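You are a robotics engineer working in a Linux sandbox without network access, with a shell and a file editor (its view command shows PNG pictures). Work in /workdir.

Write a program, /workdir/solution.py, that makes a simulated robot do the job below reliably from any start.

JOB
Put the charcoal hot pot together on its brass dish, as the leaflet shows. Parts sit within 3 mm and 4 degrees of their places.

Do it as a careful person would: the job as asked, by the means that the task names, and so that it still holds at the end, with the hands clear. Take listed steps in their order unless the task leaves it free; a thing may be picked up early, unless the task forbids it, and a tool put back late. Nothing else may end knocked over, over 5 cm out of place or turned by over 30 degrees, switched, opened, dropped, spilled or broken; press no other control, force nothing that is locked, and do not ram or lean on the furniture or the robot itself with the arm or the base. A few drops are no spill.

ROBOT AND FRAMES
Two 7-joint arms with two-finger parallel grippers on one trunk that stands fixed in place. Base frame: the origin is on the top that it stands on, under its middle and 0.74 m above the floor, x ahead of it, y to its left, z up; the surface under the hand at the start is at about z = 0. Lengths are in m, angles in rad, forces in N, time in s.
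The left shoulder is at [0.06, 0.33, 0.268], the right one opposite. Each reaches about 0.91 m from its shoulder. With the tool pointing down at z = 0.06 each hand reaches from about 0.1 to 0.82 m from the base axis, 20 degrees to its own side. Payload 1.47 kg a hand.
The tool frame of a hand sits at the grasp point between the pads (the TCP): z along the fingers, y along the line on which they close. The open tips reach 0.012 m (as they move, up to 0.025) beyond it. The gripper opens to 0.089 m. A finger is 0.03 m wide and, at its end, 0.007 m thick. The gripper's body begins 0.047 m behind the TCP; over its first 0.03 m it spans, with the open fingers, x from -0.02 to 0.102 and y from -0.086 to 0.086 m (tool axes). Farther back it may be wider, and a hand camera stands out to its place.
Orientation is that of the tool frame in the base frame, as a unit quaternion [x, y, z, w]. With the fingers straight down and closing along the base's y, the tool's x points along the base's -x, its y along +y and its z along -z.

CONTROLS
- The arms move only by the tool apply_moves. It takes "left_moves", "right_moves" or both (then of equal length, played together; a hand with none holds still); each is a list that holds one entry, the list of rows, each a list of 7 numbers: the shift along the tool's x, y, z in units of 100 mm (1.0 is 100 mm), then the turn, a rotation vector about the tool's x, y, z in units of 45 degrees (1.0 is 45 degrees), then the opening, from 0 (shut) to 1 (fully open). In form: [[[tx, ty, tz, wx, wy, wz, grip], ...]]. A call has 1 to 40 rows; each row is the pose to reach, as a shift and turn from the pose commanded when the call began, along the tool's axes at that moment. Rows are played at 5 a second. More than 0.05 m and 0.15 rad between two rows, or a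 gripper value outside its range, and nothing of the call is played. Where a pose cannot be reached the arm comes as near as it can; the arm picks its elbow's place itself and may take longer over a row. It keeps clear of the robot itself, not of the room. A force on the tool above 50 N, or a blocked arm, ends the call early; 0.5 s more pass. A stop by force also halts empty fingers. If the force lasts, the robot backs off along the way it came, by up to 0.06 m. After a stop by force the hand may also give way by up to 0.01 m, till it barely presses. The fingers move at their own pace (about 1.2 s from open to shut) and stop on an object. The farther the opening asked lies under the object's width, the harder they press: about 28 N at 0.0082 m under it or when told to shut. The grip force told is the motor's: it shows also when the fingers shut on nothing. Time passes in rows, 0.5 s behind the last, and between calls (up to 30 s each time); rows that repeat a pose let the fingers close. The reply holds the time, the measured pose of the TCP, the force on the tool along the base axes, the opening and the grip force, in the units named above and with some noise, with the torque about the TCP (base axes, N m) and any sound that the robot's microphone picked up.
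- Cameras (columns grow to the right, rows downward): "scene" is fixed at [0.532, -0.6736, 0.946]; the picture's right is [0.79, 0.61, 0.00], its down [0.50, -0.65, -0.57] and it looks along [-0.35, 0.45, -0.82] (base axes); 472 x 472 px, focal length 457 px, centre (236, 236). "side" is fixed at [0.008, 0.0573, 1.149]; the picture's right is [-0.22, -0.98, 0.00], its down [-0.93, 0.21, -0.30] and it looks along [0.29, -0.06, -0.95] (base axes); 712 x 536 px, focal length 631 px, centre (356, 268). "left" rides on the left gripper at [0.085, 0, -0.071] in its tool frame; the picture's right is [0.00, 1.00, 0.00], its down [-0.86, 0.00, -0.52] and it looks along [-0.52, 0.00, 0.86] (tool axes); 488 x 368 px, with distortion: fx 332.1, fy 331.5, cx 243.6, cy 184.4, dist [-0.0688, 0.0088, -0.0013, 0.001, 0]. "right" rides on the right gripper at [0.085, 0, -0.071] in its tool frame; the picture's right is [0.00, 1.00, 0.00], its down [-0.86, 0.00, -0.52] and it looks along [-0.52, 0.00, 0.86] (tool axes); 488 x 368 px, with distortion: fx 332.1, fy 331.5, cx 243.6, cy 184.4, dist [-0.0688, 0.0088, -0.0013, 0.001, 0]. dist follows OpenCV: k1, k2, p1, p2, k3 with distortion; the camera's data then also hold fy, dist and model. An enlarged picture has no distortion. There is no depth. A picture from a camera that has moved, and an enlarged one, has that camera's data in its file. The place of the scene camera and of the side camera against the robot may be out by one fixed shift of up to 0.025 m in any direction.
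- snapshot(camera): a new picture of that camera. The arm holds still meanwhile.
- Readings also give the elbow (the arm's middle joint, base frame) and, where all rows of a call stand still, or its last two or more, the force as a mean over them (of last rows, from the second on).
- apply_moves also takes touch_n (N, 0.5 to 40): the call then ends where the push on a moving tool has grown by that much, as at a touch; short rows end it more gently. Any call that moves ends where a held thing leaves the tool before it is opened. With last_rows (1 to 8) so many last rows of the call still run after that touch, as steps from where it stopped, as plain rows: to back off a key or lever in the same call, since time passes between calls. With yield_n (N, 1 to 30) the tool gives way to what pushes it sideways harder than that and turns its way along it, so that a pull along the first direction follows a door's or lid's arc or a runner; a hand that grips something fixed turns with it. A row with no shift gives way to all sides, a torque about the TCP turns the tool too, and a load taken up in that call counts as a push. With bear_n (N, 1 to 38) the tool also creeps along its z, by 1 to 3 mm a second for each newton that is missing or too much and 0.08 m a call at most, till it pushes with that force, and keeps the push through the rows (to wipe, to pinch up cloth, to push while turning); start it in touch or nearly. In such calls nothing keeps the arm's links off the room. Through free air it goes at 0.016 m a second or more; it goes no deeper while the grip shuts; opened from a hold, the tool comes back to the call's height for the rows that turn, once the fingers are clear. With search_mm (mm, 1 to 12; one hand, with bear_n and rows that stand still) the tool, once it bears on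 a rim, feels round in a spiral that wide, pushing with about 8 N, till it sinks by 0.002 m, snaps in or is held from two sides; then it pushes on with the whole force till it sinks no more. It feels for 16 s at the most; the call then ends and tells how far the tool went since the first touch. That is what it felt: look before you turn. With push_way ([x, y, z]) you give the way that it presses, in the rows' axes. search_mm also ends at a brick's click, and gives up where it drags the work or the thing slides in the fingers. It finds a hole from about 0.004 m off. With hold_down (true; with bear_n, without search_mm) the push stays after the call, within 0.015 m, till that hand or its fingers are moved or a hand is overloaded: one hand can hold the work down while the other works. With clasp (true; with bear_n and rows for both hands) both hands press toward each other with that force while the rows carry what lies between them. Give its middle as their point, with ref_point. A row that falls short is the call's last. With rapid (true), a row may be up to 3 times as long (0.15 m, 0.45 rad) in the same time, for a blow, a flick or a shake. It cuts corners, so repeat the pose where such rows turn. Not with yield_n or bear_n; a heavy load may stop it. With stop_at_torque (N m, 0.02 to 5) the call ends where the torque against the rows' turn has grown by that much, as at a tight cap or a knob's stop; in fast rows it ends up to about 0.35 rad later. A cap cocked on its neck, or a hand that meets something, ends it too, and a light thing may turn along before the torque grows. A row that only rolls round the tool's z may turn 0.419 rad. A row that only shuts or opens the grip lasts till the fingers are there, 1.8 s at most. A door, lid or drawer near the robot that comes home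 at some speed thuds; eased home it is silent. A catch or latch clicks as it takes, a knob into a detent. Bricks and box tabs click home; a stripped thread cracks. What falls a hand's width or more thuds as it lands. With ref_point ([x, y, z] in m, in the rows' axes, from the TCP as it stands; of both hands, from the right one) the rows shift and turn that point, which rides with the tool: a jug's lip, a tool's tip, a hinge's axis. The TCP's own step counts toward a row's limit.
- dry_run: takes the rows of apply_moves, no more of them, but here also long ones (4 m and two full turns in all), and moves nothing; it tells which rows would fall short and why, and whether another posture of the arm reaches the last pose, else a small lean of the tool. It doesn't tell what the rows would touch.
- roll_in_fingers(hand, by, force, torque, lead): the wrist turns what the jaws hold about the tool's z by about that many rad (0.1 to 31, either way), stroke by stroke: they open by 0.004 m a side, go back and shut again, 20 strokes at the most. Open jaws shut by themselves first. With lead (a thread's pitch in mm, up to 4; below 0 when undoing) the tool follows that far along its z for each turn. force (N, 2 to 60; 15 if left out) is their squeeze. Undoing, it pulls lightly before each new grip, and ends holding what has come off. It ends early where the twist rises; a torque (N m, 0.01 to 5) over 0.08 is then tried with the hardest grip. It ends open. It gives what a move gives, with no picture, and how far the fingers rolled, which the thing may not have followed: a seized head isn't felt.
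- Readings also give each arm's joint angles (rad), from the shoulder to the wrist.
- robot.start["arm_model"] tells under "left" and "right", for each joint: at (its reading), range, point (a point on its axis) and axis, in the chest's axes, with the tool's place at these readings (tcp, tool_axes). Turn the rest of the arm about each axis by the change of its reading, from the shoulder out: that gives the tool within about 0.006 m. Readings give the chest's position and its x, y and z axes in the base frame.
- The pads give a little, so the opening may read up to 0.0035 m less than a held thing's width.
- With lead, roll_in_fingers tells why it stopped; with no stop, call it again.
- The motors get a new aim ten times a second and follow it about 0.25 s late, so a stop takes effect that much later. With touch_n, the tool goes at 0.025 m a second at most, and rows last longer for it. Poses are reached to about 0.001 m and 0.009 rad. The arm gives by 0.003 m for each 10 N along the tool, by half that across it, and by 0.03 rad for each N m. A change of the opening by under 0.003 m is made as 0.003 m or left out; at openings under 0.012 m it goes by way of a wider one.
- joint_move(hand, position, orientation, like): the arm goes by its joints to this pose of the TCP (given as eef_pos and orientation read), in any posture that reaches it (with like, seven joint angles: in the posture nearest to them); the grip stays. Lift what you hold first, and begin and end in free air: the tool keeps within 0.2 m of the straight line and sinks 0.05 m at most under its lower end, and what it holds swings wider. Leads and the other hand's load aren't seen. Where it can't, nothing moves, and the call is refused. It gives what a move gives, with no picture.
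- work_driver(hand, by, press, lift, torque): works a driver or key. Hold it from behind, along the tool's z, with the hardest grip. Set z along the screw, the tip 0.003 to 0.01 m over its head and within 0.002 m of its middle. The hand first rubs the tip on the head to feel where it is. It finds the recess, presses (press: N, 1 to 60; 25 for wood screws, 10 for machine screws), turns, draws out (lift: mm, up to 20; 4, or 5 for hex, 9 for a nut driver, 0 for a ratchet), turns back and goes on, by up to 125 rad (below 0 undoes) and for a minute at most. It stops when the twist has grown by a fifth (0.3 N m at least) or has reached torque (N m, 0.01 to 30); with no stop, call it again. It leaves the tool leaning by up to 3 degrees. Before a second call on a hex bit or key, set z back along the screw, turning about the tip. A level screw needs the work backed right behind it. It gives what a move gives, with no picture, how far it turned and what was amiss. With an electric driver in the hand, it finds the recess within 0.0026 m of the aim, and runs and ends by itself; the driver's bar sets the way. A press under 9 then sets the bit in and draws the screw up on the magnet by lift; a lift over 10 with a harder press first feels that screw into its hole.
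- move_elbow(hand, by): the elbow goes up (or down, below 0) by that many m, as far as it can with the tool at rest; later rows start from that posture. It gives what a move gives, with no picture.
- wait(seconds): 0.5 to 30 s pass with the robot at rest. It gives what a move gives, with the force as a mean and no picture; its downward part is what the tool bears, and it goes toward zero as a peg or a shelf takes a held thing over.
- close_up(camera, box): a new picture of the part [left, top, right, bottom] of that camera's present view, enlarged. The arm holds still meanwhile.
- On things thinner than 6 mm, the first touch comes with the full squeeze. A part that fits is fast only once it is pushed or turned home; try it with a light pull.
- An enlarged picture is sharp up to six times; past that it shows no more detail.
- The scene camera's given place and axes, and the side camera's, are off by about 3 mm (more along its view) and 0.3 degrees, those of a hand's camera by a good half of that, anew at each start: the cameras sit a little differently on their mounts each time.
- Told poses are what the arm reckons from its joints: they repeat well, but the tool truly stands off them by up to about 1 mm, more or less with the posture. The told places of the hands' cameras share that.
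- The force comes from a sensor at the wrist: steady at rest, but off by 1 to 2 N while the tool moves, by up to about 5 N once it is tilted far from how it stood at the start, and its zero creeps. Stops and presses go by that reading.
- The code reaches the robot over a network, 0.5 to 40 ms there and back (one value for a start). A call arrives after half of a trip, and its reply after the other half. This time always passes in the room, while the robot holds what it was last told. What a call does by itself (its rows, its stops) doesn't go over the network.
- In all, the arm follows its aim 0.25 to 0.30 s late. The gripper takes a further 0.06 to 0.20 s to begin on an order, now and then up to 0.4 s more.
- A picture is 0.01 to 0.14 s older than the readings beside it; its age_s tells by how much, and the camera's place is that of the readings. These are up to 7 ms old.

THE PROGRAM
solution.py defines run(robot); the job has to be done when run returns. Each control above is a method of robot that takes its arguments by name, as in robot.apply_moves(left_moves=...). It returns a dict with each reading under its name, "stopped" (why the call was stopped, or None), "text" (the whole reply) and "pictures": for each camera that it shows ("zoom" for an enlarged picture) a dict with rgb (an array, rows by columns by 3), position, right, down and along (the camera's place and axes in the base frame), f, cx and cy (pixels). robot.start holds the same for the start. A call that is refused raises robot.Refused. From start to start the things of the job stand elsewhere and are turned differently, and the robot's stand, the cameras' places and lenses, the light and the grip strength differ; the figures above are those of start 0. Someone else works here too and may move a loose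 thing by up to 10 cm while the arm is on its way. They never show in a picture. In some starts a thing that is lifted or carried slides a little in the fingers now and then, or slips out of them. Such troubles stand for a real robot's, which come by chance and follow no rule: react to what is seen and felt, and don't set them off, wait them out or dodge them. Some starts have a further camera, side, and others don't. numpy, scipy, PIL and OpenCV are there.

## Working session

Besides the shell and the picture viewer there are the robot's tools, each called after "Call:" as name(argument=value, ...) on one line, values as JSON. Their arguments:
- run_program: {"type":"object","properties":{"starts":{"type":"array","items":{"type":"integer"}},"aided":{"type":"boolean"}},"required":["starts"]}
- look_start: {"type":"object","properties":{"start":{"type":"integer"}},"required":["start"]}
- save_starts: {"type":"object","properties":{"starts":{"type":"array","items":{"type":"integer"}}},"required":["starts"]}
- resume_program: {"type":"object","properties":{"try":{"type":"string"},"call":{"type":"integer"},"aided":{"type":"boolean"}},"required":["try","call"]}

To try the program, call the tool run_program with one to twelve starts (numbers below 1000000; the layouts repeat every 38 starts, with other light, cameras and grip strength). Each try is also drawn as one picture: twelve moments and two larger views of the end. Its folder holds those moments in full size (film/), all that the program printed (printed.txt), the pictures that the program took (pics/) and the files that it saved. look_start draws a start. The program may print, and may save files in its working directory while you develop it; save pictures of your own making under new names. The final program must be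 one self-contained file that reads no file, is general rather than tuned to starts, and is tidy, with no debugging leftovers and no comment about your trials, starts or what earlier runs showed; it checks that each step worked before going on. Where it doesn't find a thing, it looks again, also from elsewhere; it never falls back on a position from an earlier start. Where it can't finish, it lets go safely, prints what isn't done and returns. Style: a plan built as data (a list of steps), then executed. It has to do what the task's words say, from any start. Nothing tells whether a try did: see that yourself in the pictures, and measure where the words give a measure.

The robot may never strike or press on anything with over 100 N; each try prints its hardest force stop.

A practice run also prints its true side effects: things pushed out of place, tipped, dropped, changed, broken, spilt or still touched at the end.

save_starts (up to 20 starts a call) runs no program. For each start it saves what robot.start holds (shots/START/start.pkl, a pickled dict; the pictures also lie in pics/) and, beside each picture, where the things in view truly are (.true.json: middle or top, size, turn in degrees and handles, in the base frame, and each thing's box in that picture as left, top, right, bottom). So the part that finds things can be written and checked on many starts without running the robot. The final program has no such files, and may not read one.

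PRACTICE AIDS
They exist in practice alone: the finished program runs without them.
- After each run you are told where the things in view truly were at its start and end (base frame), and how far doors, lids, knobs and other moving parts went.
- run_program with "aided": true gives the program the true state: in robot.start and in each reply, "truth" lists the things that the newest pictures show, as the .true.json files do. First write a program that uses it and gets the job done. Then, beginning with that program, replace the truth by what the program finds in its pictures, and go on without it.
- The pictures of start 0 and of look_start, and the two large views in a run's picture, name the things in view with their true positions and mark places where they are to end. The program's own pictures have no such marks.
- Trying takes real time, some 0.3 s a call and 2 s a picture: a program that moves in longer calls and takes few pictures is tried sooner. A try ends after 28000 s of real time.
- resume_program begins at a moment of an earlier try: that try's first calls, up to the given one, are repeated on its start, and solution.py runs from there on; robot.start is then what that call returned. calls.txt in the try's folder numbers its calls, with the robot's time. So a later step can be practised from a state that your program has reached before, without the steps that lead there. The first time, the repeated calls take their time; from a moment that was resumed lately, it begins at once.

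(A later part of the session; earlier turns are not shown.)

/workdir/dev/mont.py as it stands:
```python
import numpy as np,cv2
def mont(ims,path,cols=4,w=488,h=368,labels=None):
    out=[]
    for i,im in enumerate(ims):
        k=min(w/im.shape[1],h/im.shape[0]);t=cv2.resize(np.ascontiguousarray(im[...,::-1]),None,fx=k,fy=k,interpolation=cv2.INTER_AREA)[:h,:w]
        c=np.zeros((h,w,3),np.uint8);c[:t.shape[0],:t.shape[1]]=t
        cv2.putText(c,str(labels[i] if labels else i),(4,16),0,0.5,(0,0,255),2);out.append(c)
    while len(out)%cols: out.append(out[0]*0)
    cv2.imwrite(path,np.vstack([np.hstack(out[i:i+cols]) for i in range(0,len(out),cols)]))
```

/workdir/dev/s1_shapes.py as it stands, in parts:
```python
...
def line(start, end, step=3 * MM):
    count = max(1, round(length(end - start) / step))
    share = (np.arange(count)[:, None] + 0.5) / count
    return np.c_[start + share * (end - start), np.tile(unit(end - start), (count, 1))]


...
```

Call:
run_program(starts=[1,2,3,5,7,8,13,14,18,20,23,24], aided=true)

```text
start 1: the program ran to its end; ended at 45 s after 33 calls; force stops 0; side effects: none; picture: runs/008_start1/film.png
truly, at the start (base frame, m): brass dish middle [0.362, 0.119, 0.01], turned -64.0 degrees; ash pan middle [0.212, 0.341, 0.023], turned -39.0 degrees; brass fire stand middle [0.199, 0.538, 0.041], turned 82.0 degrees; iron grate middle [0.191, -0.135, 0.025], turned -162.0 degrees; charcoal briquette middle [0.357, 0.317, 0.03], turned -145.0 degrees; copper hot pot middle [0.475, 0.53, 0.07], turned -57.0 degrees; broth divider middle [0.236, -0.305, 0.033], turned 15.0 degrees; copper ring lid middle [0.47, -0.294, 0.031], turned -162.0 degrees; chimney pipe middle [0.488, 0.302, 0.036], turned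 129.0 degrees; damper cap middle [0.315, -0.049, 0.027], turned 2.0 degrees; white board middle [0.358, 0.457, 0.005], turned -89.0 degrees; hot pot leaflet middle [0.647, 0.114, 0.133], turned -90.0 degrees; cream board middle [0.339, -0.206, 0.005], turned -82.0 degrees; bamboo tray middle [0.528, 0.8, 0.011], turned -90.0 degrees
truly, at the end (base frame, m): brass dish middle [0.362, 0.119, 0.01], turned -64.0 degrees; ash pan middle [0.212, 0.341, 0.023], turned -39.0 degrees; brass fire stand middle [0.199, 0.538, 0.041], turned 82.0 degrees; iron grate middle [0.191, -0.135, 0.025], turned -162.0 degrees; charcoal briquette middle [0.357, 0.317, 0.03], turned -145.0 degrees; copper hot pot middle [0.475, 0.53, 0.07], turned -57.0 degrees; broth divider middle [0.236, -0.305, 0.033], turned 15.0 degrees; copper ring lid middle [0.47, -0.294, 0.031], turned -162.0 degrees; chimney pipe middle [0.488, 0.302, 0.036], turned 129.0 degrees; damper cap middle [0.315, -0.049, 0.027], turned 2.0 degrees; white board middle [0.358, 0.457, 0.005], turned -89.0 degrees; cream board middle [0.339, -0.206, 0.005], turned -82.0 degrees; hot pot leaflet middle [0.647, 0.114, 0.133], turned -90.0 degrees
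[array([ 0.0847, -0.0003, -0.0705]), array([ 0.0855,  0.0004, -0.0701])]
[0.0298 0.3169 0.564 ] [0.0298 0.3169 0.564 ]
[ 0.0059 -0.345   0.5598] [ 0.0059 -0.345   0.5598]
47.546467542648315

start 2: the program ran to its end; ended at 46 s after 34 calls; force stops 0; side effects: none; picture: runs/008_start2/film.png
truly, at the start (base frame, m): brass dish middle [0.278, -0.162, 0.01], turned 5.0 degrees; ash pan middle [0.173, 0.042, 0.018], turned -136.0 degrees; brass fire stand middle [0.183, 0.203, 0.038], turned -68.0 degrees; iron grate middle [0.234, -0.387, 0.025], turned -14.0 degrees; charcoal briquette middle [0.333, 0.034, 0.03], turned 61.0 degrees; copper hot pot middle [0.5, 0.232, 0.07], turned 176.0 degrees; broth divider middle [0.183, -0.551, 0.026], turned 55.0 degrees; copper ring lid middle [0.527, -0.585, 0.031], turned 172.0 degrees; chimney pipe middle [0.481, -0.017, 0.036], turned 10.0 degrees; damper cap middle [0.34, -0.384, 0.027], turned -12.0 degrees; white board middle [0.363, 0.14, 0.005], turned -90.0 degrees; hot pot leaflet middle [0.638, -0.17, 0.133], turned -90.0 degrees; cream board middle [0.36, -0.524, 0.005], turned -89.0 degrees
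truly, at the end (base frame, m): brass dish middle [0.278, -0.162, 0.01], turned 5.0 degrees; ash pan middle [0.173, 0.042, 0.018], turned -136.0 degrees; brass fire stand middle [0.183, 0.203, 0.038], turned -68.0 degrees; iron grate middle [0.234, -0.387, 0.025], turned -14.0 degrees; charcoal briquette middle [0.333, 0.034, 0.03], turned 61.0 degrees; copper hot pot middle [0.5, 0.232, 0.07], turned 176.0 degrees; broth divider middle [0.183, -0.551, 0.026], turned 55.0 degrees; copper ring lid middle [0.527, -0.585, 0.031], turned 172.0 degrees; chimney pipe middle [0.481, -0.017, 0.036], turned 10.0 degrees; damper cap middle [0.34, -0.384, 0.027], turned -12.0 degrees; cream board middle [0.36, -0.524, 0.005], turned -89.0 degrees; bamboo tray middle [0.528, 0.5, 0.011], turned -90.0 degrees; hot pot leaflet middle [0.638, -0.17, 0.133], turned -90.0 degrees; white board middle [0.363, 0.14, 0.005], turned -90.0 degrees; red towel middle [0.171, 0.567, 0.023], its own corners [[0.175, 0.679, 0.002], [0.113, 0.552, 0.002], [0.152, 0.452, 0.001], [0.255, 0.627, 0.001]], 23% lying open
[array([ 0.0847, -0.0004, -0.0705]), array([ 0.0856,  0.0003, -0.0702])]
[0.0091 0.3439 0.561 ] [0.0091 0.3439 0.561 ]
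[-0.0352 -0.4182  0.5359] [ 0.0059 -0.348   0.5599]
44.201499223709106

start 3: the program ran to its end; ended at 45 s after 34 calls; force stops 0; side effects: none; picture: runs/008_start3/film.png
truly, at the start (base frame, m): brass dish middle [0.428, -0.203, 0.01], turned 98.0 degrees; ash pan middle [0.213, 0.086, 0.023], turned -178.0 degrees; brass fire stand middle [0.171, 0.222, 0.037], turned -100.0 degrees; iron grate middle [0.194, -0.36, 0.023], turned 165.0 degrees; charcoal briquette middle [0.336, 0.006, 0.03], turned 88.0 degrees; copper hot pot middle [0.394, 0.238, 0.07], turned 113.0 degrees; broth divider middle [0.171, -0.569, 0.026], turned 115.0 degrees; copper ring lid middle [0.471, -0.542, 0.032], turned -165.0 degrees; chimney pipe middle [0.483, 0.017, 0.036], turned 163.0 degrees; damper cap middle [0.442, -0.348, 0.027], turned 70.0 degrees; white board middle [0.361, 0.156, 0.005], turned -90.0 degrees; hot pot leaflet middle [0.638, -0.196, 0.133], turned -90.0 degrees; cream board middle [0.363, -0.494, 0.005], turned -91.0 degrees
truly, at the end (base frame, m): brass dish middle [0.428, -0.203, 0.01], turned 98.0 degrees; ash pan middle [0.213, 0.086, 0.023], turned -178.0 degrees; brass fire stand middle [0.171, 0.222, 0.037], turned -100.0 degrees; iron grate middle [0.194, -0.36, 0.023], turned 165.0 degrees; charcoal briquette middle [0.336, 0.006, 0.03], turned 88.0 degrees; copper hot pot middle [0.394, 0.238, 0.07], turned 113.0 degrees; broth divider middle [0.171, -0.569, 0.026], turned 115.0 degrees; copper ring lid middle [0.471, -0.542, 0.032], turned -165.0 degrees; chimney pipe middle [0.483, 0.017, 0.036], turned 163.0 degrees; damper cap middle [0.442, -0.348, 0.027], turned 70.0 degrees; cream board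 middle [0.363, -0.494, 0.005], turned -91.0 degrees; bamboo tray middle [0.528, 0.5, 0.011], turned -90.0 degrees; hot pot leaflet middle [0.638, -0.196, 0.133], turned -90.0 degrees; white board middle [0.361, 0.156, 0.005], turned -90.0 degrees; red towel middle [0.171, 0.567, 0.023], its own corners [[0.175, 0.679, 0.002], [0.113, 0.552, 0.002], [0.152, 0.452, 0.001], [0.255, 0.627, 0.001]], 23% lying open
[array([ 0.0848, -0.0004, -0.0702]), array([ 0.0855, -0.0001, -0.0701])]
[0.011  0.34   0.5619] [0.011  0.34   0.5619]
[-0.0198 -0.3871  0.5489] [ 0.0299 -0.3179  0.564 ]
44.913626194000244

start 5: the program ran to its end; ended at 45 s after 34 calls; force stops 0; side effects: none; picture: runs/008_start5/film.png
truly, at the start (base frame, m): brass dish middle [0.385, 0.0, 0.01], turned 155.0 degrees; ash pan middle [0.164, 0.201, 0.018], turned 83.0 degrees; brass fire stand middle [0.217, 0.347, 0.041], turned 125.0 degrees; iron grate middle [0.153, -0.201, 0.02], turned 25.0 degrees; charcoal briquette middle [0.326, 0.196, 0.03], turned -134.0 degrees; copper hot pot middle [0.455, 0.418, 0.07], turned -91.0 degrees; broth divider middle [0.221, -0.423, 0.031], turned -113.0 degrees; copper ring lid middle [0.475, -0.453, 0.029], turned 109.0 degrees; chimney pipe middle [0.488, 0.211, 0.036], turned 20.0 degrees; damper cap middle [0.454, -0.193, 0.027], turned -89.0 degrees; red towel middle [0.171, 0.767, 0.023], its own corners [[0.176, 0.879, 0.002], [0.113, 0.752, 0.002], [0.152, 0.652, 0.001], [0.255, 0.827, 0.001]], 23% lying open; bamboo tray middle [0.528, 0.7, 0.011], turned -90.0 degrees; hot pot leaflet middle [0.647, 0.078, 0.133], turned -89.0 degrees; white board middle [0.352, 0.342, 0.005], turned -88.0 degrees; cream board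 middle [0.346, -0.315, 0.005], turned -94.0 degrees
truly, at the end (base frame, m): brass dish middle [0.385, 0.0, 0.01], turned 155.0 degrees; ash pan middle [0.164, 0.201, 0.018], turned 83.0 degrees; brass fire stand middle [0.217, 0.347, 0.041], turned 125.0 degrees; iron grate middle [0.153, -0.201, 0.02], turned 25.0 degrees; charcoal briquette middle [0.326, 0.196, 0.03], turned -134.0 degrees; copper hot pot middle [0.455, 0.418, 0.07], turned -91.0 degrees; broth divider middle [0.221, -0.423, 0.031], turned -113.0 degrees; copper ring lid middle [0.475, -0.453, 0.029], turned 109.0 degrees; chimney pipe middle [0.488, 0.211, 0.036], turned 20.0 degrees; damper cap middle [0.454, -0.193, 0.027], turned -89.0 degrees; white board middle [0.352, 0.342, 0.005], turned -88.0 degrees; cream board middle [0.346, -0.315, 0.005], turned -94.0 degrees
[array([ 0.0846, -0.0003, -0.0704]), array([ 0.0857,  0.0001, -0.0699])]
[-0.02    0.3891  0.5491] [0.0268 0.3222 0.564 ]
[ 0.0101 -0.343   0.561 ] [ 0.0101 -0.343   0.561 ]
42.9347882270813

start 7: the program ran to its end; ended at 44 s after 32 calls; force stops 0; side effects: none; picture: runs/008_start7/film.png
truly, at the start (base frame, m): brass dish middle [0.4, -0.05, 0.01], turned 74.0 degrees; ash pan middle [0.199, 0.15, 0.022], turned 36.0 degrees; brass fire stand middle [0.222, 0.337, 0.041], turned -130.0 degrees; iron grate middle [0.273, -0.225, 0.025], turned 173.0 degrees; charcoal briquette middle [0.304, 0.108, 0.03], turned 28.0 degrees; copper hot pot middle [0.513, 0.33, 0.07], turned -150.0 degrees; broth divider middle [0.245, -0.43, 0.033], turned -169.0 degrees; copper ring lid middle [0.459, -0.481, 0.031], turned 79.0 degrees; chimney pipe middle [0.46, 0.126, 0.036], turned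 -176.0 degrees; damper cap middle [0.421, -0.271, 0.027], turned -86.0 degrees; hot pot leaflet middle [0.649, -0.115, 0.133], turned -90.0 degrees; white board middle [0.363, 0.24, 0.005], turned -90.0 degrees; cream board middle [0.357, -0.367, 0.005], turned -89.0 degrees
truly, at the end (base frame, m): brass dish middle [0.4, -0.05, 0.01], turned 74.0 degrees; ash pan middle [0.199, 0.15, 0.022], turned 36.0 degrees; brass fire stand middle [0.222, 0.337, 0.041], turned -130.0 degrees; iron grate middle [0.273, -0.225, 0.025], turned 173.0 degrees; charcoal briquette middle [0.304, 0.108, 0.03], turned 28.0 degrees; copper hot pot middle [0.513, 0.33, 0.07], turned -150.0 degrees; broth divider middle [0.245, -0.43, 0.033], turned -169.0 degrees; copper ring lid middle [0.459, -0.481, 0.031], turned 79.0 degrees; chimney pipe middle [0.46, 0.126, 0.036], turned -176.0 degrees; damper cap middle [0.421, -0.271, 0.027], turned -86.0 degrees; cream board middle [0.357, -0.367, 0.005], turned -89.0 degrees; white board middle [0.363, 0.24, 0.005], turned -90.0 degrees; bamboo tray middle [0.528, 0.6, 0.011], turned -90.0 degrees; hot pot leaflet middle [0.649, -0.115, 0.133], turned -90.0 degrees
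[array([ 0.0843, -0.0002, -0.0704]), array([ 0.0858,  0.0005, -0.0699])]
[0.0028 0.349  0.559 ] [0.0028 0.349  0.559 ]
[ 0.003  -0.3509  0.559 ] [ 0.003  -0.3509  0.559 ]
40.145259380340576

start 8: the program ran to its end; ended at 44 s after 33 calls; force stops 0; side effects: none; picture: runs/008_start8/film.png
truly, at the start (base frame, m): brass dish middle [0.406, -0.046, 0.01], turned -71.0 degrees; ash pan middle [0.181, 0.128, 0.019], turned 59.0 degrees; brass fire stand middle [0.24, 0.266, 0.041], turned -177.0 degrees; iron grate middle [0.276, -0.314, 0.025], turned -95.0 degrees; charcoal briquette middle [0.327, 0.129, 0.03], turned -55.0 degrees; copper hot pot middle [0.479, 0.315, 0.07], turned -115.0 degrees; broth divider middle [0.195, -0.506, 0.029], turned -134.0 degrees; copper ring lid middle [0.402, -0.476, 0.032], turned -3.0 degrees; chimney pipe middle [0.449, 0.132, 0.036], turned -90.0 degrees; damper cap middle [0.418, -0.28, 0.027], turned -123.0 degrees; white board middle [0.364, 0.247, 0.005], turned -90.0 degrees; hot pot leaflet middle [0.638, -0.07, 0.133], turned -90.0 degrees; cream board middle [0.363, -0.38, 0.005], turned -90.0 degrees
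truly, at the end (base frame, m): brass dish middle [0.406, -0.046, 0.01], turned -71.0 degrees; ash pan middle [0.181, 0.128, 0.019], turned 59.0 degrees; brass fire stand middle [0.24, 0.266, 0.041], turned -177.0 degrees; iron grate middle [0.276, -0.314, 0.025], turned -95.0 degrees; charcoal briquette middle [0.327, 0.129, 0.03], turned -55.0 degrees; copper hot pot middle [0.479, 0.315, 0.07], turned -115.0 degrees; broth divider middle [0.195, -0.506, 0.029], turned -134.0 degrees; copper ring lid middle [0.402, -0.476, 0.032], turned -3.0 degrees; chimney pipe middle [0.449, 0.132, 0.036], turned -90.0 degrees; damper cap middle [0.418, -0.28, 0.027], turned -123.0 degrees; cream board middle [0.363, -0.38, 0.005], turned -90.0 degrees; white board middle [0.364, 0.247, 0.005], turned -90.0 degrees; bamboo tray middle [0.528, 0.6, 0.011], turned -90.0 degrees
[array([ 0.0848, -0.0001, -0.0701]), array([ 0.0857,  0.0003, -0.0699])]
[-0.013   0.375   0.5528] [-0.003   0.359   0.5571]
[-0.0108 -0.372   0.5538] [-0.0108 -0.372   0.5538]
39.41134309768677

start 13: the program crashed; ended at 15 s after 6 calls; force stops 1, the hardest at 61 N; side effects: none; picture: runs/008_start13/film.png
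truly, at the start (base frame, m): brass dish middle [0.4, 0.234, 0.01], turned -1.0 degrees; ash pan middle [0.182, 0.385, 0.019], turned 176.0 degrees; brass fire stand middle [0.272, 0.609, 0.041], turned -176.0 degrees; iron grate middle [0.137, 0.072, 0.015], turned 135.0 degrees; charcoal briquette middle [0.304, 0.391, 0.03], turned -155.0 degrees; copper hot pot middle [0.501, 0.6, 0.07], turned 173.0 degrees; broth divider middle [0.192, -0.14, 0.031], turned -143.0 degrees; copper ring lid middle [0.42, -0.236, 0.032], turned 67.0 degrees; chimney pipe middle [0.485, 0.412, 0.036], turned 147.0 degrees; damper cap middle [0.393, 0.056, 0.027], turned -26.0 degrees; cream board middle [0.347, -0.081, 0.005], turned -89.0 degrees; hot pot leaflet middle [0.638, 0.23, 0.133], turned -90.0 degrees; white board middle [0.363, 0.54, 0.005], turned -90.0 degrees
truly, at the end (base frame, m): brass dish middle [0.4, 0.234, 0.01], turned -1.0 degrees; ash pan middle [0.182, 0.385, 0.019], turned 176.0 degrees; brass fire stand middle [0.272, 0.609, 0.041], turned -176.0 degrees; iron grate middle [0.137, 0.072, 0.015], turned 135.0 degrees; charcoal briquette middle [0.304, 0.391, 0.03], turned -155.0 degrees; copper hot pot middle [0.501, 0.6, 0.07], turned 173.0 degrees; broth divider middle [0.192, -0.14, 0.031], turned -143.0 degrees; copper ring lid middle [0.42, -0.236, 0.032], turned 67.0 degrees; chimney pipe middle [0.485, 0.412, 0.036], turned 147.0 degrees; damper cap middle [0.393, 0.056, 0.027], turned -26.0 degrees; white board middle [0.363, 0.54, 0.005], turned -90.0 degrees
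[array([ 0.0845, -0.0004, -0.0705]), array([ 0.0858,  0.0003, -0.0701])]
[0.0332 0.3141 0.5641] [0.0332 0.3141 0.5641]
Traceback (most recent call last):
  File "solution.py", line 479, in run
    a.go(a.from_polar(np.r_[a.polar(pointing_down((0.42,0.6*a.side,0.34),0))[:3],a.polar(a.pose)[3:]]))
    ~~~~^^^^^^^^^^^^^^^^^^^^^^^^^^^^^^^^^^^^^^^^^^^^^^^^^^^^^^^^^^^^^^^^^^^^^^^^^^^^^^^^^^^^^^^^^^^^^^^
  File "solution.py", line 432, in go
    self.follow(self.arc(self.pose, goal, step))
    ~~~~~~~~~~~^^^^^^^^^^^^^^^^^^^^^^^^^^^^^^^^^
  File "solution.py", line 429, in follow
    raise Trouble(f"the {self.name} hand did not get there: {stopped or 'it fell short'}")
<run_path>.Trouble: the right hand did not get there: stopped in row 20 (right hand): the force on the tool passed its limit at 61 N (the readings are from after the stop); the commanded pose is now the measured one

start 14: the program ran to its end; ended at 44 s after 33 calls; force stops 0; side effects: none; picture: runs/008_start14/film.png
truly, at the start (base frame, m): brass dish middle [0.395, -0.169, 0.01], turned -86.0 degrees; ash pan middle [0.162, 0.037, 0.013], turned -1.0 degrees; brass fire stand middle [0.242, 0.19, 0.041], turned 3.0 degrees; iron grate middle [0.235, -0.321, 0.025], turned 86.0 degrees; charcoal briquette middle [0.355, -0.034, 0.026], turned 65.0 degrees; copper hot pot middle [0.425, 0.185, 0.07], turned -90.0 degrees; broth divider middle [0.193, -0.492, 0.031], turned -169.0 degrees; copper ring lid middle [0.469, -0.57, 0.032], turned -75.0 degrees; chimney pipe middle [0.448, 0.025, 0.036], turned -90.0 degrees; damper cap middle [0.341, -0.356, 0.027], turned 106.0 degrees; white board middle [0.363, 0.14, 0.005], turned -90.0 degrees; hot pot leaflet middle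 [0.646, -0.157, 0.133], turned -92.0 degrees; cream board middle [0.359, -0.479, 0.005], turned -87.0 degrees
truly, at the end (base frame, m): brass dish middle [0.395, -0.169, 0.01], turned -86.0 degrees; ash pan middle [0.162, 0.037, 0.013], turned -1.0 degrees; brass fire stand middle [0.242, 0.19, 0.041], turned 3.0 degrees; iron grate middle [0.235, -0.321, 0.025], turned 86.0 degrees; charcoal briquette middle [0.355, -0.034, 0.026], turned 65.0 degrees; copper hot pot middle [0.425, 0.185, 0.07], turned -90.0 degrees; broth divider middle [0.193, -0.492, 0.031], turned -169.0 degrees; copper ring lid middle [0.469, -0.57, 0.032], turned -75.0 degrees; chimney pipe middle [0.448, 0.025, 0.036], turned -90.0 degrees; damper cap middle [0.341, -0.356, 0.027], turned 106.0 degrees; cream board middle [0.359, -0.479, 0.005], turned -87.0 degrees; bamboo tray middle [0.528, 0.5, 0.011], turned -90.0 degrees; hot pot leaflet middle [0.646, -0.157, 0.133], turned -92.0 degrees; white board middle [0.363, 0.14, 0.005], turned -90.0 degrees; red towel middle [0.171, 0.567, 0.023], its own corners [[0.176, 0.679, 0.002], [0.113, 0.552, 0.002], [0.152, 0.452, 0.001], [0.255, 0.627, 0.001]], 23% lying open
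[array([ 0.0846, -0.0003, -0.0701]), array([ 0.0857,  0.0003, -0.07  ])]
[0.0158 0.3339 0.5619] [0.0158 0.3339 0.5619]
[ 0.032  -0.3149  0.5641] [ 0.032  -0.3149  0.5641]
44.49059057235718

start 18: the program ran to its end; ended at 45 s after 33 calls; force stops 0; side effects: none; picture: runs/008_start18/film.png
truly, at the start (base frame, m): brass dish middle [0.416, -0.162, 0.01], turned -97.0 degrees; ash pan middle [0.209, -0.004, 0.023], turned 58.0 degrees; brass fire stand middle [0.187, 0.221, 0.039], turned 60.0 degrees; iron grate middle [0.194, -0.347, 0.025], turned 10.0 degrees; charcoal briquette middle [0.306, -0.015, 0.03], turned 19.0 degrees; copper hot pot middle [0.488, 0.249, 0.07], turned 34.0 degrees; broth divider middle [0.201, -0.563, 0.029], turned -58.0 degrees; copper ring lid middle [0.486, -0.564, 0.029], turned 73.0 degrees; chimney pipe middle [0.438, -0.053, 0.032], turned 111.0 degrees; damper cap middle [0.38, -0.356, 0.027], turned -91.0 degrees; hot pot leaflet middle [0.642, -0.183, 0.133], turned -89.0 degrees; white board middle [0.363, 0.14, 0.005], turned -90.0 degrees; cream board middle [0.348, -0.439, 0.005], turned -90.0 degrees
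truly, at the end (base frame, m): brass dish middle [0.416, -0.162, 0.01], turned -97.0 degrees; ash pan middle [0.209, -0.004, 0.023], turned 58.0 degrees; brass fire stand middle [0.187, 0.221, 0.039], turned 60.0 degrees; iron grate middle [0.194, -0.347, 0.025], turned 10.0 degrees; charcoal briquette middle [0.306, -0.015, 0.03], turned 19.0 degrees; copper hot pot middle [0.488, 0.249, 0.07], turned 34.0 degrees; broth divider middle [0.201, -0.563, 0.029], turned -58.0 degrees; copper ring lid middle [0.486, -0.564, 0.029], turned 73.0 degrees; chimney pipe middle [0.438, -0.053, 0.032], turned 111.0 degrees; damper cap middle [0.38, -0.356, 0.027], turned -91.0 degrees; cream board middle [0.348, -0.439, 0.005], turned -90.0 degrees; bamboo tray middle [0.528, 0.5, 0.011], turned -90.0 degrees; hot pot leaflet middle [0.642, -0.183, 0.133], turned -89.0 degrees; white board middle [0.363, 0.14, 0.005], turned -90.0 degrees; red towel middle [0.171, 0.567, 0.023], its own corners [[0.176, 0.679, 0.002], [0.113, 0.552, 0.002], [0.152, 0.452, 0.001], [0.255, 0.627, 0.001]], 23% lying open
[array([ 0.0846, -0.0005, -0.0704]), array([ 0.0856,  0.    , -0.0702])]
[0.0199 0.3298 0.563 ] [0.0199 0.3298 0.563 ]
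[ 0.053  -0.292   0.5631] [ 0.053  -0.292   0.5631]
44.22492504119873

start 20: the program ran to its end; ended at 45 s after 33 calls; force stops 0; side effects: none; picture: runs/008_start20/film.png
truly, at the start (base frame, m): brass dish middle [0.296, -0.218, 0.01], turned -89.0 degrees; ash pan middle [0.138, -0.059, 0.02], turned 126.0 degrees; brass fire stand middle [0.208, 0.151, 0.041], turned -173.0 degrees; iron grate middle [0.105, -0.484, 0.02], turned -137.0 degrees; charcoal briquette middle [0.283, -0.062, 0.03], turned -170.0 degrees; copper hot pot middle [0.441, 0.146, 0.07], turned 167.0 degrees; broth divider middle [0.142, -0.671, 0.029], turned -128.0 degrees; copper ring lid middle [0.479, -0.592, 0.031], turned -164.0 degrees; chimney pipe middle [0.375, -0.039, 0.036], turned 52.0 degrees; damper cap middle [0.374, -0.382, 0.023], turned 54.0 degrees; white board middle [0.313, 0.09, 0.005], turned -90.0 degrees; cream board middle [0.31, -0.556, 0.005], turned -88.0 degrees; hot pot leaflet middle [0.598, -0.242, 0.133], turned -89.0 degrees
truly, at the end (base frame, m): brass dish middle [0.296, -0.218, 0.01], turned -89.0 degrees; ash pan middle [0.138, -0.059, 0.02], turned 126.0 degrees; brass fire stand middle [0.208, 0.151, 0.041], turned -173.0 degrees; iron grate middle [0.105, -0.484, 0.02], turned -137.0 degrees; charcoal briquette middle [0.283, -0.062, 0.03], turned -170.0 degrees; copper hot pot middle [0.441, 0.146, 0.07], turned 167.0 degrees; broth divider middle [0.142, -0.671, 0.029], turned -128.0 degrees; copper ring lid middle [0.479, -0.592, 0.031], turned -164.0 degrees; chimney pipe middle [0.375, -0.039, 0.036], turned 52.0 degrees; damper cap middle [0.374, -0.382, 0.023], turned 54.0 degrees; bamboo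 tray middle [0.478, 0.45, 0.011], turned -90.0 degrees; hot pot leaflet middle [0.598, -0.242, 0.133], turned -89.0 degrees; cream board middle [0.31, -0.556, 0.005], turned -88.0 degrees
[array([ 0.0845, -0.0003, -0.0702]), array([ 0.0858,  0.0002, -0.0702])]
[0.0078 0.3449 0.5609] [0.0078 0.3449 0.5609]
[ 0.0502 -0.2952  0.5629] [ 0.0502 -0.2952  0.5629]
43.04280424118042

start 23: the program ran to its end; ended at 46 s after 33 calls; force stops 0; side effects: none; picture: runs/008_start23/film.png
truly, at the start (base frame, m): brass dish middle [0.333, -0.186, 0.01], turned -101.0 degrees; ash pan middle [0.158, -0.011, 0.013], turned -25.0 degrees; brass fire stand middle [0.245, 0.244, 0.041], turned -80.0 degrees; iron grate middle [0.143, -0.442, 0.021], turned -72.0 degrees; charcoal briquette middle [0.327, -0.033, 0.026], turned 17.0 degrees; copper hot pot middle [0.462, 0.229, 0.07], turned 114.0 degrees; broth divider middle [0.215, -0.629, 0.029], turned 26.0 degrees; copper ring lid middle [0.479, -0.552, 0.032], turned -94.0 degrees; chimney pipe middle [0.481, 0.006, 0.036], turned -40.0 degrees; damper cap middle [0.32, -0.375, 0.027], turned 60.0 degrees; cream board middle [0.333, -0.474, 0.005], turned -88.0 degrees; white board middle [0.363, 0.14, 0.005], turned -90.0 degrees; hot pot leaflet middle [0.65, -0.202, 0.133], turned -91.0 degrees
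truly, at the end (base frame, m): brass dish middle [0.333, -0.186, 0.01], turned -101.0 degrees; ash pan middle [0.158, -0.011, 0.013], turned -25.0 degrees; brass fire stand middle [0.245, 0.244, 0.041], turned -80.0 degrees; iron grate middle [0.143, -0.442, 0.021], turned -72.0 degrees; charcoal briquette middle [0.327, -0.033, 0.026], turned 17.0 degrees; copper hot pot middle [0.462, 0.229, 0.07], turned 114.0 degrees; broth divider middle [0.215, -0.629, 0.029], turned 26.0 degrees; copper ring lid middle [0.479, -0.552, 0.032], turned -94.0 degrees; chimney pipe middle [0.481, 0.006, 0.036], turned -40.0 degrees; damper cap middle [0.32, -0.375, 0.027], turned 60.0 degrees; cream board middle [0.333, -0.474, 0.005], turned -88.0 degrees; bamboo tray middle [0.528, 0.5, 0.011], turned -90.0 degrees; hot pot leaflet middle [0.65, -0.202, 0.133], turned -91.0 degrees; white board middle [0.363, 0.14, 0.005], turned -90.0 degrees; red towel middle [0.171, 0.567, 0.023], its own corners [[0.176, 0.679, 0.002], [0.113, 0.552, 0.002], [0.152, 0.452, 0.001], [0.255, 0.627, 0.001]], 23% lying open
[array([ 0.0846, -0.0003, -0.0704]), array([ 0.0857,  0.0003, -0.0702])]
[0.008 0.346 0.561] [0.008 0.346 0.561]
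[ 0.044  -0.3049  0.564 ] [ 0.044  -0.3049  0.564 ]
45.46979594230652

start 24: the program ran to its end; ended at 48 s after 35 calls; force stops 0; side effects: none; picture: runs/008_start24/film.png
truly, at the start (base frame, m): brass dish middle [0.4, -0.071, 0.01], turned -110.0 degrees; ash pan middle [0.174, 0.095, 0.018], turned -20.0 degrees; brass fire stand middle [0.266, 0.334, 0.041], turned -3.0 degrees; iron grate middle [0.25, -0.258, 0.025], turned -167.0 degrees; charcoal briquette middle [0.349, 0.142, 0.03], turned -88.0 degrees; copper hot pot middle [0.488, 0.339, 0.07], turned -95.0 degrees; broth divider middle [0.167, -0.447, 0.028], turned 86.0 degrees; copper ring lid middle [0.491, -0.501, 0.03], turned 66.0 degrees; chimney pipe middle [0.449, 0.15, 0.036], turned -88.0 degrees; damper cap middle [0.357, -0.248, 0.027], turned -43.0 degrees; hot pot leaflet middle [0.638, -0.07, 0.133], turned -90.0 degrees; white board middle [0.36, 0.262, 0.005], turned -88.0 degrees; cream board middle [0.363, -0.402, 0.005], turned -89.0 degrees
truly, at the end (base frame, m): brass dish middle [0.4, -0.071, 0.01], turned -110.0 degrees; ash pan middle [0.174, 0.095, 0.018], turned -20.0 degrees; brass fire stand middle [0.266, 0.334, 0.041], turned -3.0 degrees; iron grate middle [0.25, -0.258, 0.025], turned -167.0 degrees; charcoal briquette middle [0.349, 0.142, 0.03], turned -88.0 degrees; copper hot pot middle [0.488, 0.339, 0.07], turned -95.0 degrees; broth divider middle [0.167, -0.447, 0.028], turned 86.0 degrees; copper ring lid middle [0.491, -0.501, 0.03], turned 66.0 degrees; chimney pipe middle [0.449, 0.15, 0.036], turned -88.0 degrees; damper cap middle [0.357, -0.248, 0.027], turned -43.0 degrees; cream board middle [0.363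, -0.402, 0.005], turned -89.0 degrees; white board middle [0.36, 0.262, 0.005], turned -88.0 degrees; bamboo tray middle [0.528, 0.6, 0.011], turned -90.0 degrees
[array([ 0.0846, -0.0001, -0.0704]), array([ 0.086 ,  0.0002, -0.0703])]
[-0.011   0.373   0.5539] [-0.      0.3559  0.5581]
[-0.037 -0.419  0.535] [ 0.0032 -0.3481  0.56  ]
47.53873157501221
```

```bash
cd /workdir/dev; ls ../runs/008_start13/film | tail -2; python3 - <<'EOF'
import pickle,glob,numpy as np,cv2
from mont import mont
D=pickle.load(open('/workdir/runs/006_start21/data.pkl','rb'))
ims=[cv2.imread(sorted(glob.glob('../runs/008_start13/film/*'))[-1])[...,::-1]]
def pj(z,X):
    d=np.array(X)-z['position'];return int(z['cx']+z['f']*(d@z['right'])/(d@z['along'])),int(z['cy']+z['f']*(d@z['down'])/(d@z['along']))
def ray(z,u,v): return z['position'],z['along']+z['right']*(u-z['cx'])/z['f']+z['down']*(v-z['cy'])/z['f']
for s in (16,7):
    z=pickle.load(open(f'../shots/{s}/start.pkl','rb'))['pictures']['side'];im=z['rgb'].copy()
    for x,zz,c in ((0.55,0.65,(255,0,0)),(0.55,0.7,(0,255,0))): cv2.line(im,pj(z,(x,-.6,zz)),pj(z,(x,.6,zz)),c,1)
    ims.append(im)
z=D[0]['zoom'];h,w=z['rgb'].shape[:2]
print(ray(z,w-315,h-130),ray(z,w-336,h-30))
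z=pickle.load(open(f'../shots/22/start.pkl','rb'))['pictures']['side'];k=z['rgb'].shape[1]/600
print(ray(z,(708-600)*k,0),ray(z,(758-600)*k,450*k))
z=pickle.load(open(f'../shots/16/start.pkl','rb'))['pictures']['side'];k=z['rgb'].shape[1]/600
print(ray(z,0,(1021-900)*k),ray(z,280*k,(1005-900)*k))
V,T=pickle.load(open('../runs/007_start6/survey.pkl','rb'))
mont(ims+[v['picture']['rgb'] for v in V],'../pics/a.png',4,440,332)
EOF
```

```text
10_15s.png
11_15s.png
(array([ 0.3799, -0.1849,  0.1365]), array([0.09607306, 1.00976501, 0.40449595])) (array([ 0.3799, -0.1849,  0.1365]), array([0.1233023 , 1.01288767, 0.53749435]))
(array([0.4976, 1.0138, 0.9675]), array([ 0.00412582, -1.05089988, -0.35188707])) (array([0.4976, 1.0138, 0.9675]), array([ 0.06061457, -0.58782912, -0.91301134]))
(array([-0.8785,  2.53  ,  0.7902]), array([ 0.84499445, -0.73870814, -0.05175053])) (array([-0.8785,  2.53  ,  0.7902]), array([ 0.43280998, -0.92249562, -0.02657766]))
```

View /workdir/pics/a.png

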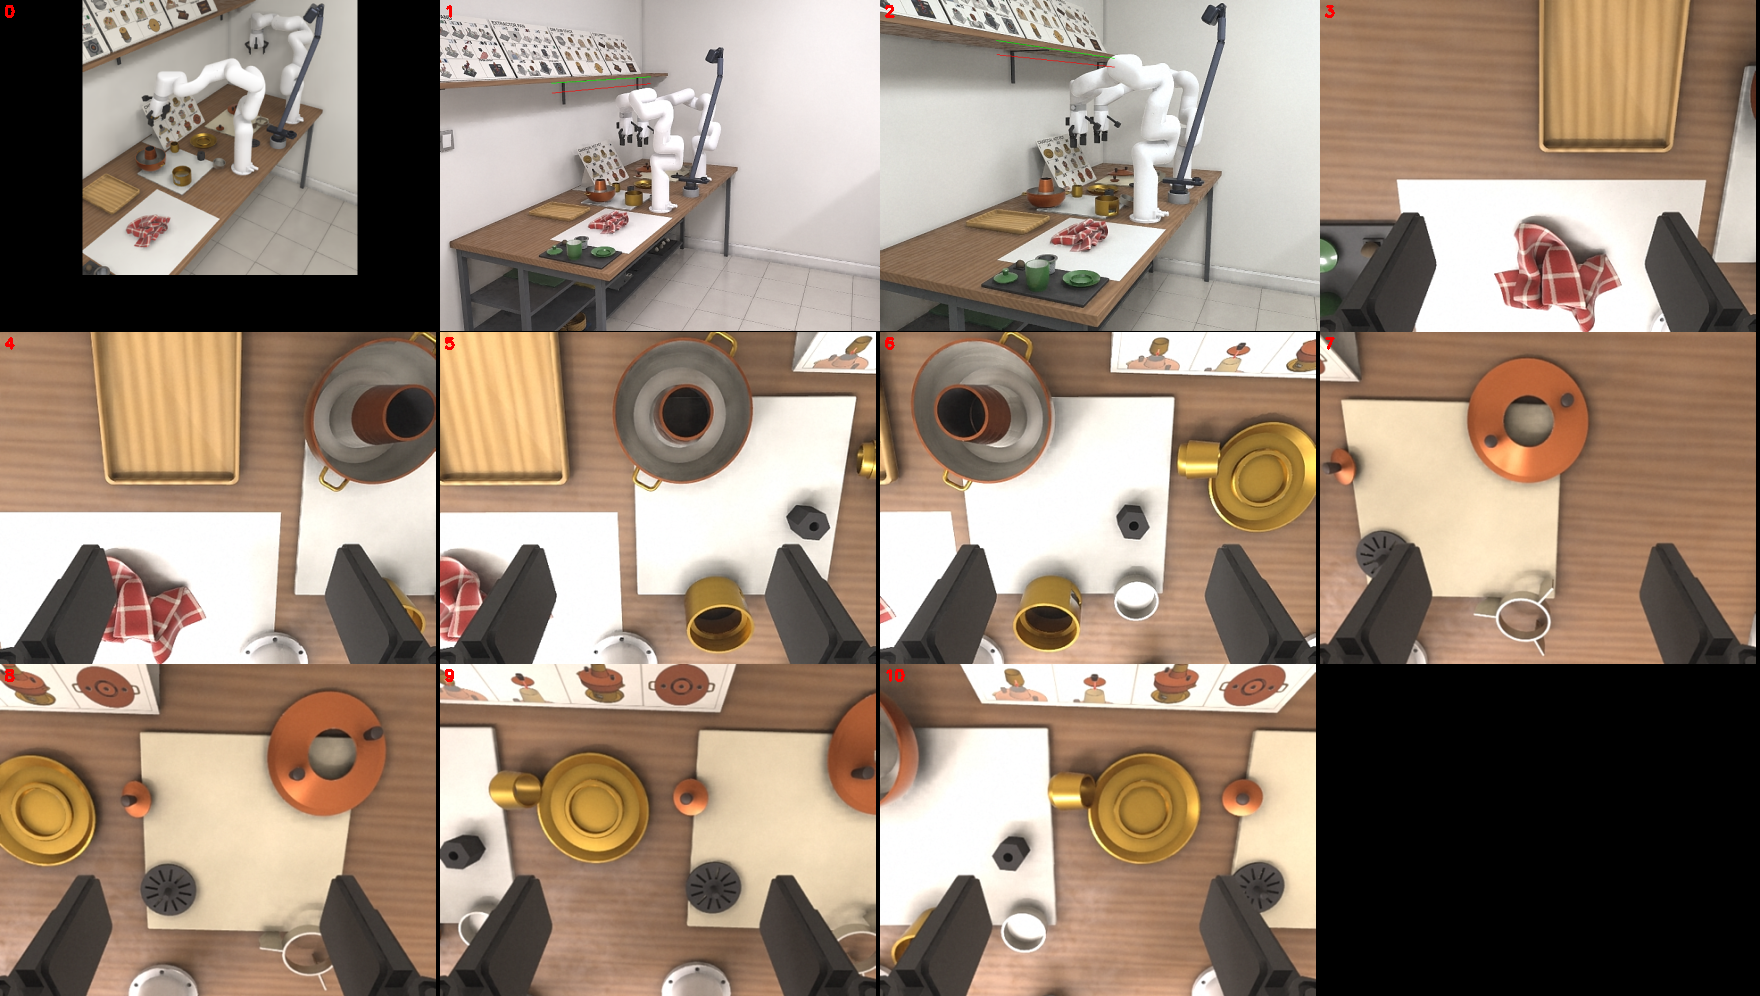

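```bash
cd /workdir/dev; python3 - <<'EOF'
import pickle,glob,json,numpy as np,cv2
def ray(z,u,v): return z['position'],z['along']+z['right']*(u-z['cx'])/z['f']+z['down']*(v-z['cy'])/z['f']
def dish(s):
    for f in glob.glob(f'../shots/{s}/pics/*.true.json'):
        for t in json.load(open(f))['things']:
            if t['name']=='brass dish': return t['centre']
for s,pts in ((16,[(1000-600,1208-900),(1199-600,1270-900)]),(7,[(1062-600,1272-900),(1199-600,1297-900)]),(21,[(420,757-450),(599,812-450)])):
    z=pickle.load(open(f'../shots/{s}/start.pkl','rb'))['pictures']['side'];k=z['rgb'].shape[1]/600;k2=z['rgb'].shape[0]/450
    for u,v in pts:
        p,d=ray(z,u*k,v*k2);print(s,(p+d*(-0.74-p[2])/d[2]).round(3),dish(s))
print([dish(s)[:2] for s in range(26)])
EOF
```

```text
16 [ 0.12  -1.578 -0.74 ] [0.337, -0.084, 0.01]
16 [-1.14  -1.043 -0.74 ] [0.337, -0.084, 0.01]
7 [-0.069 -1.011 -0.74 ] [0.4, -0.05, 0.01]
7 [-0.694 -0.966 -0.74 ] [0.4, -0.05, 0.01]
21 [-0.12  -1.087 -0.74 ] [0.378, -0.141, 0.01]
21 [-1.149 -0.936 -0.74 ] [0.378, -0.141, 0.01]
[[0.394, -0.05], [0.362, 0.119], [0.278, -0.162], [0.428, -0.203], [0.393, -0.195], [0.385, 0.0], [0.403, -0.161], [0.4, -0.05], [0.406, -0.046], [0.362, -0.166], [0.312, -0.206], [0.412, -0.164], [0.321, -0.151], [0.4, 0.234], [0.395, -0.169], [0.381, -0.075], [0.337, -0.084], [0.343, -0.062], [0.416, -0.162], [0.358, -0.082], [0.296, -0.218], [0.378, -0.141], [0.355, -0.08], [0.333, -0.186], [0.4, -0.071], [0.41, -0.153]]
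```

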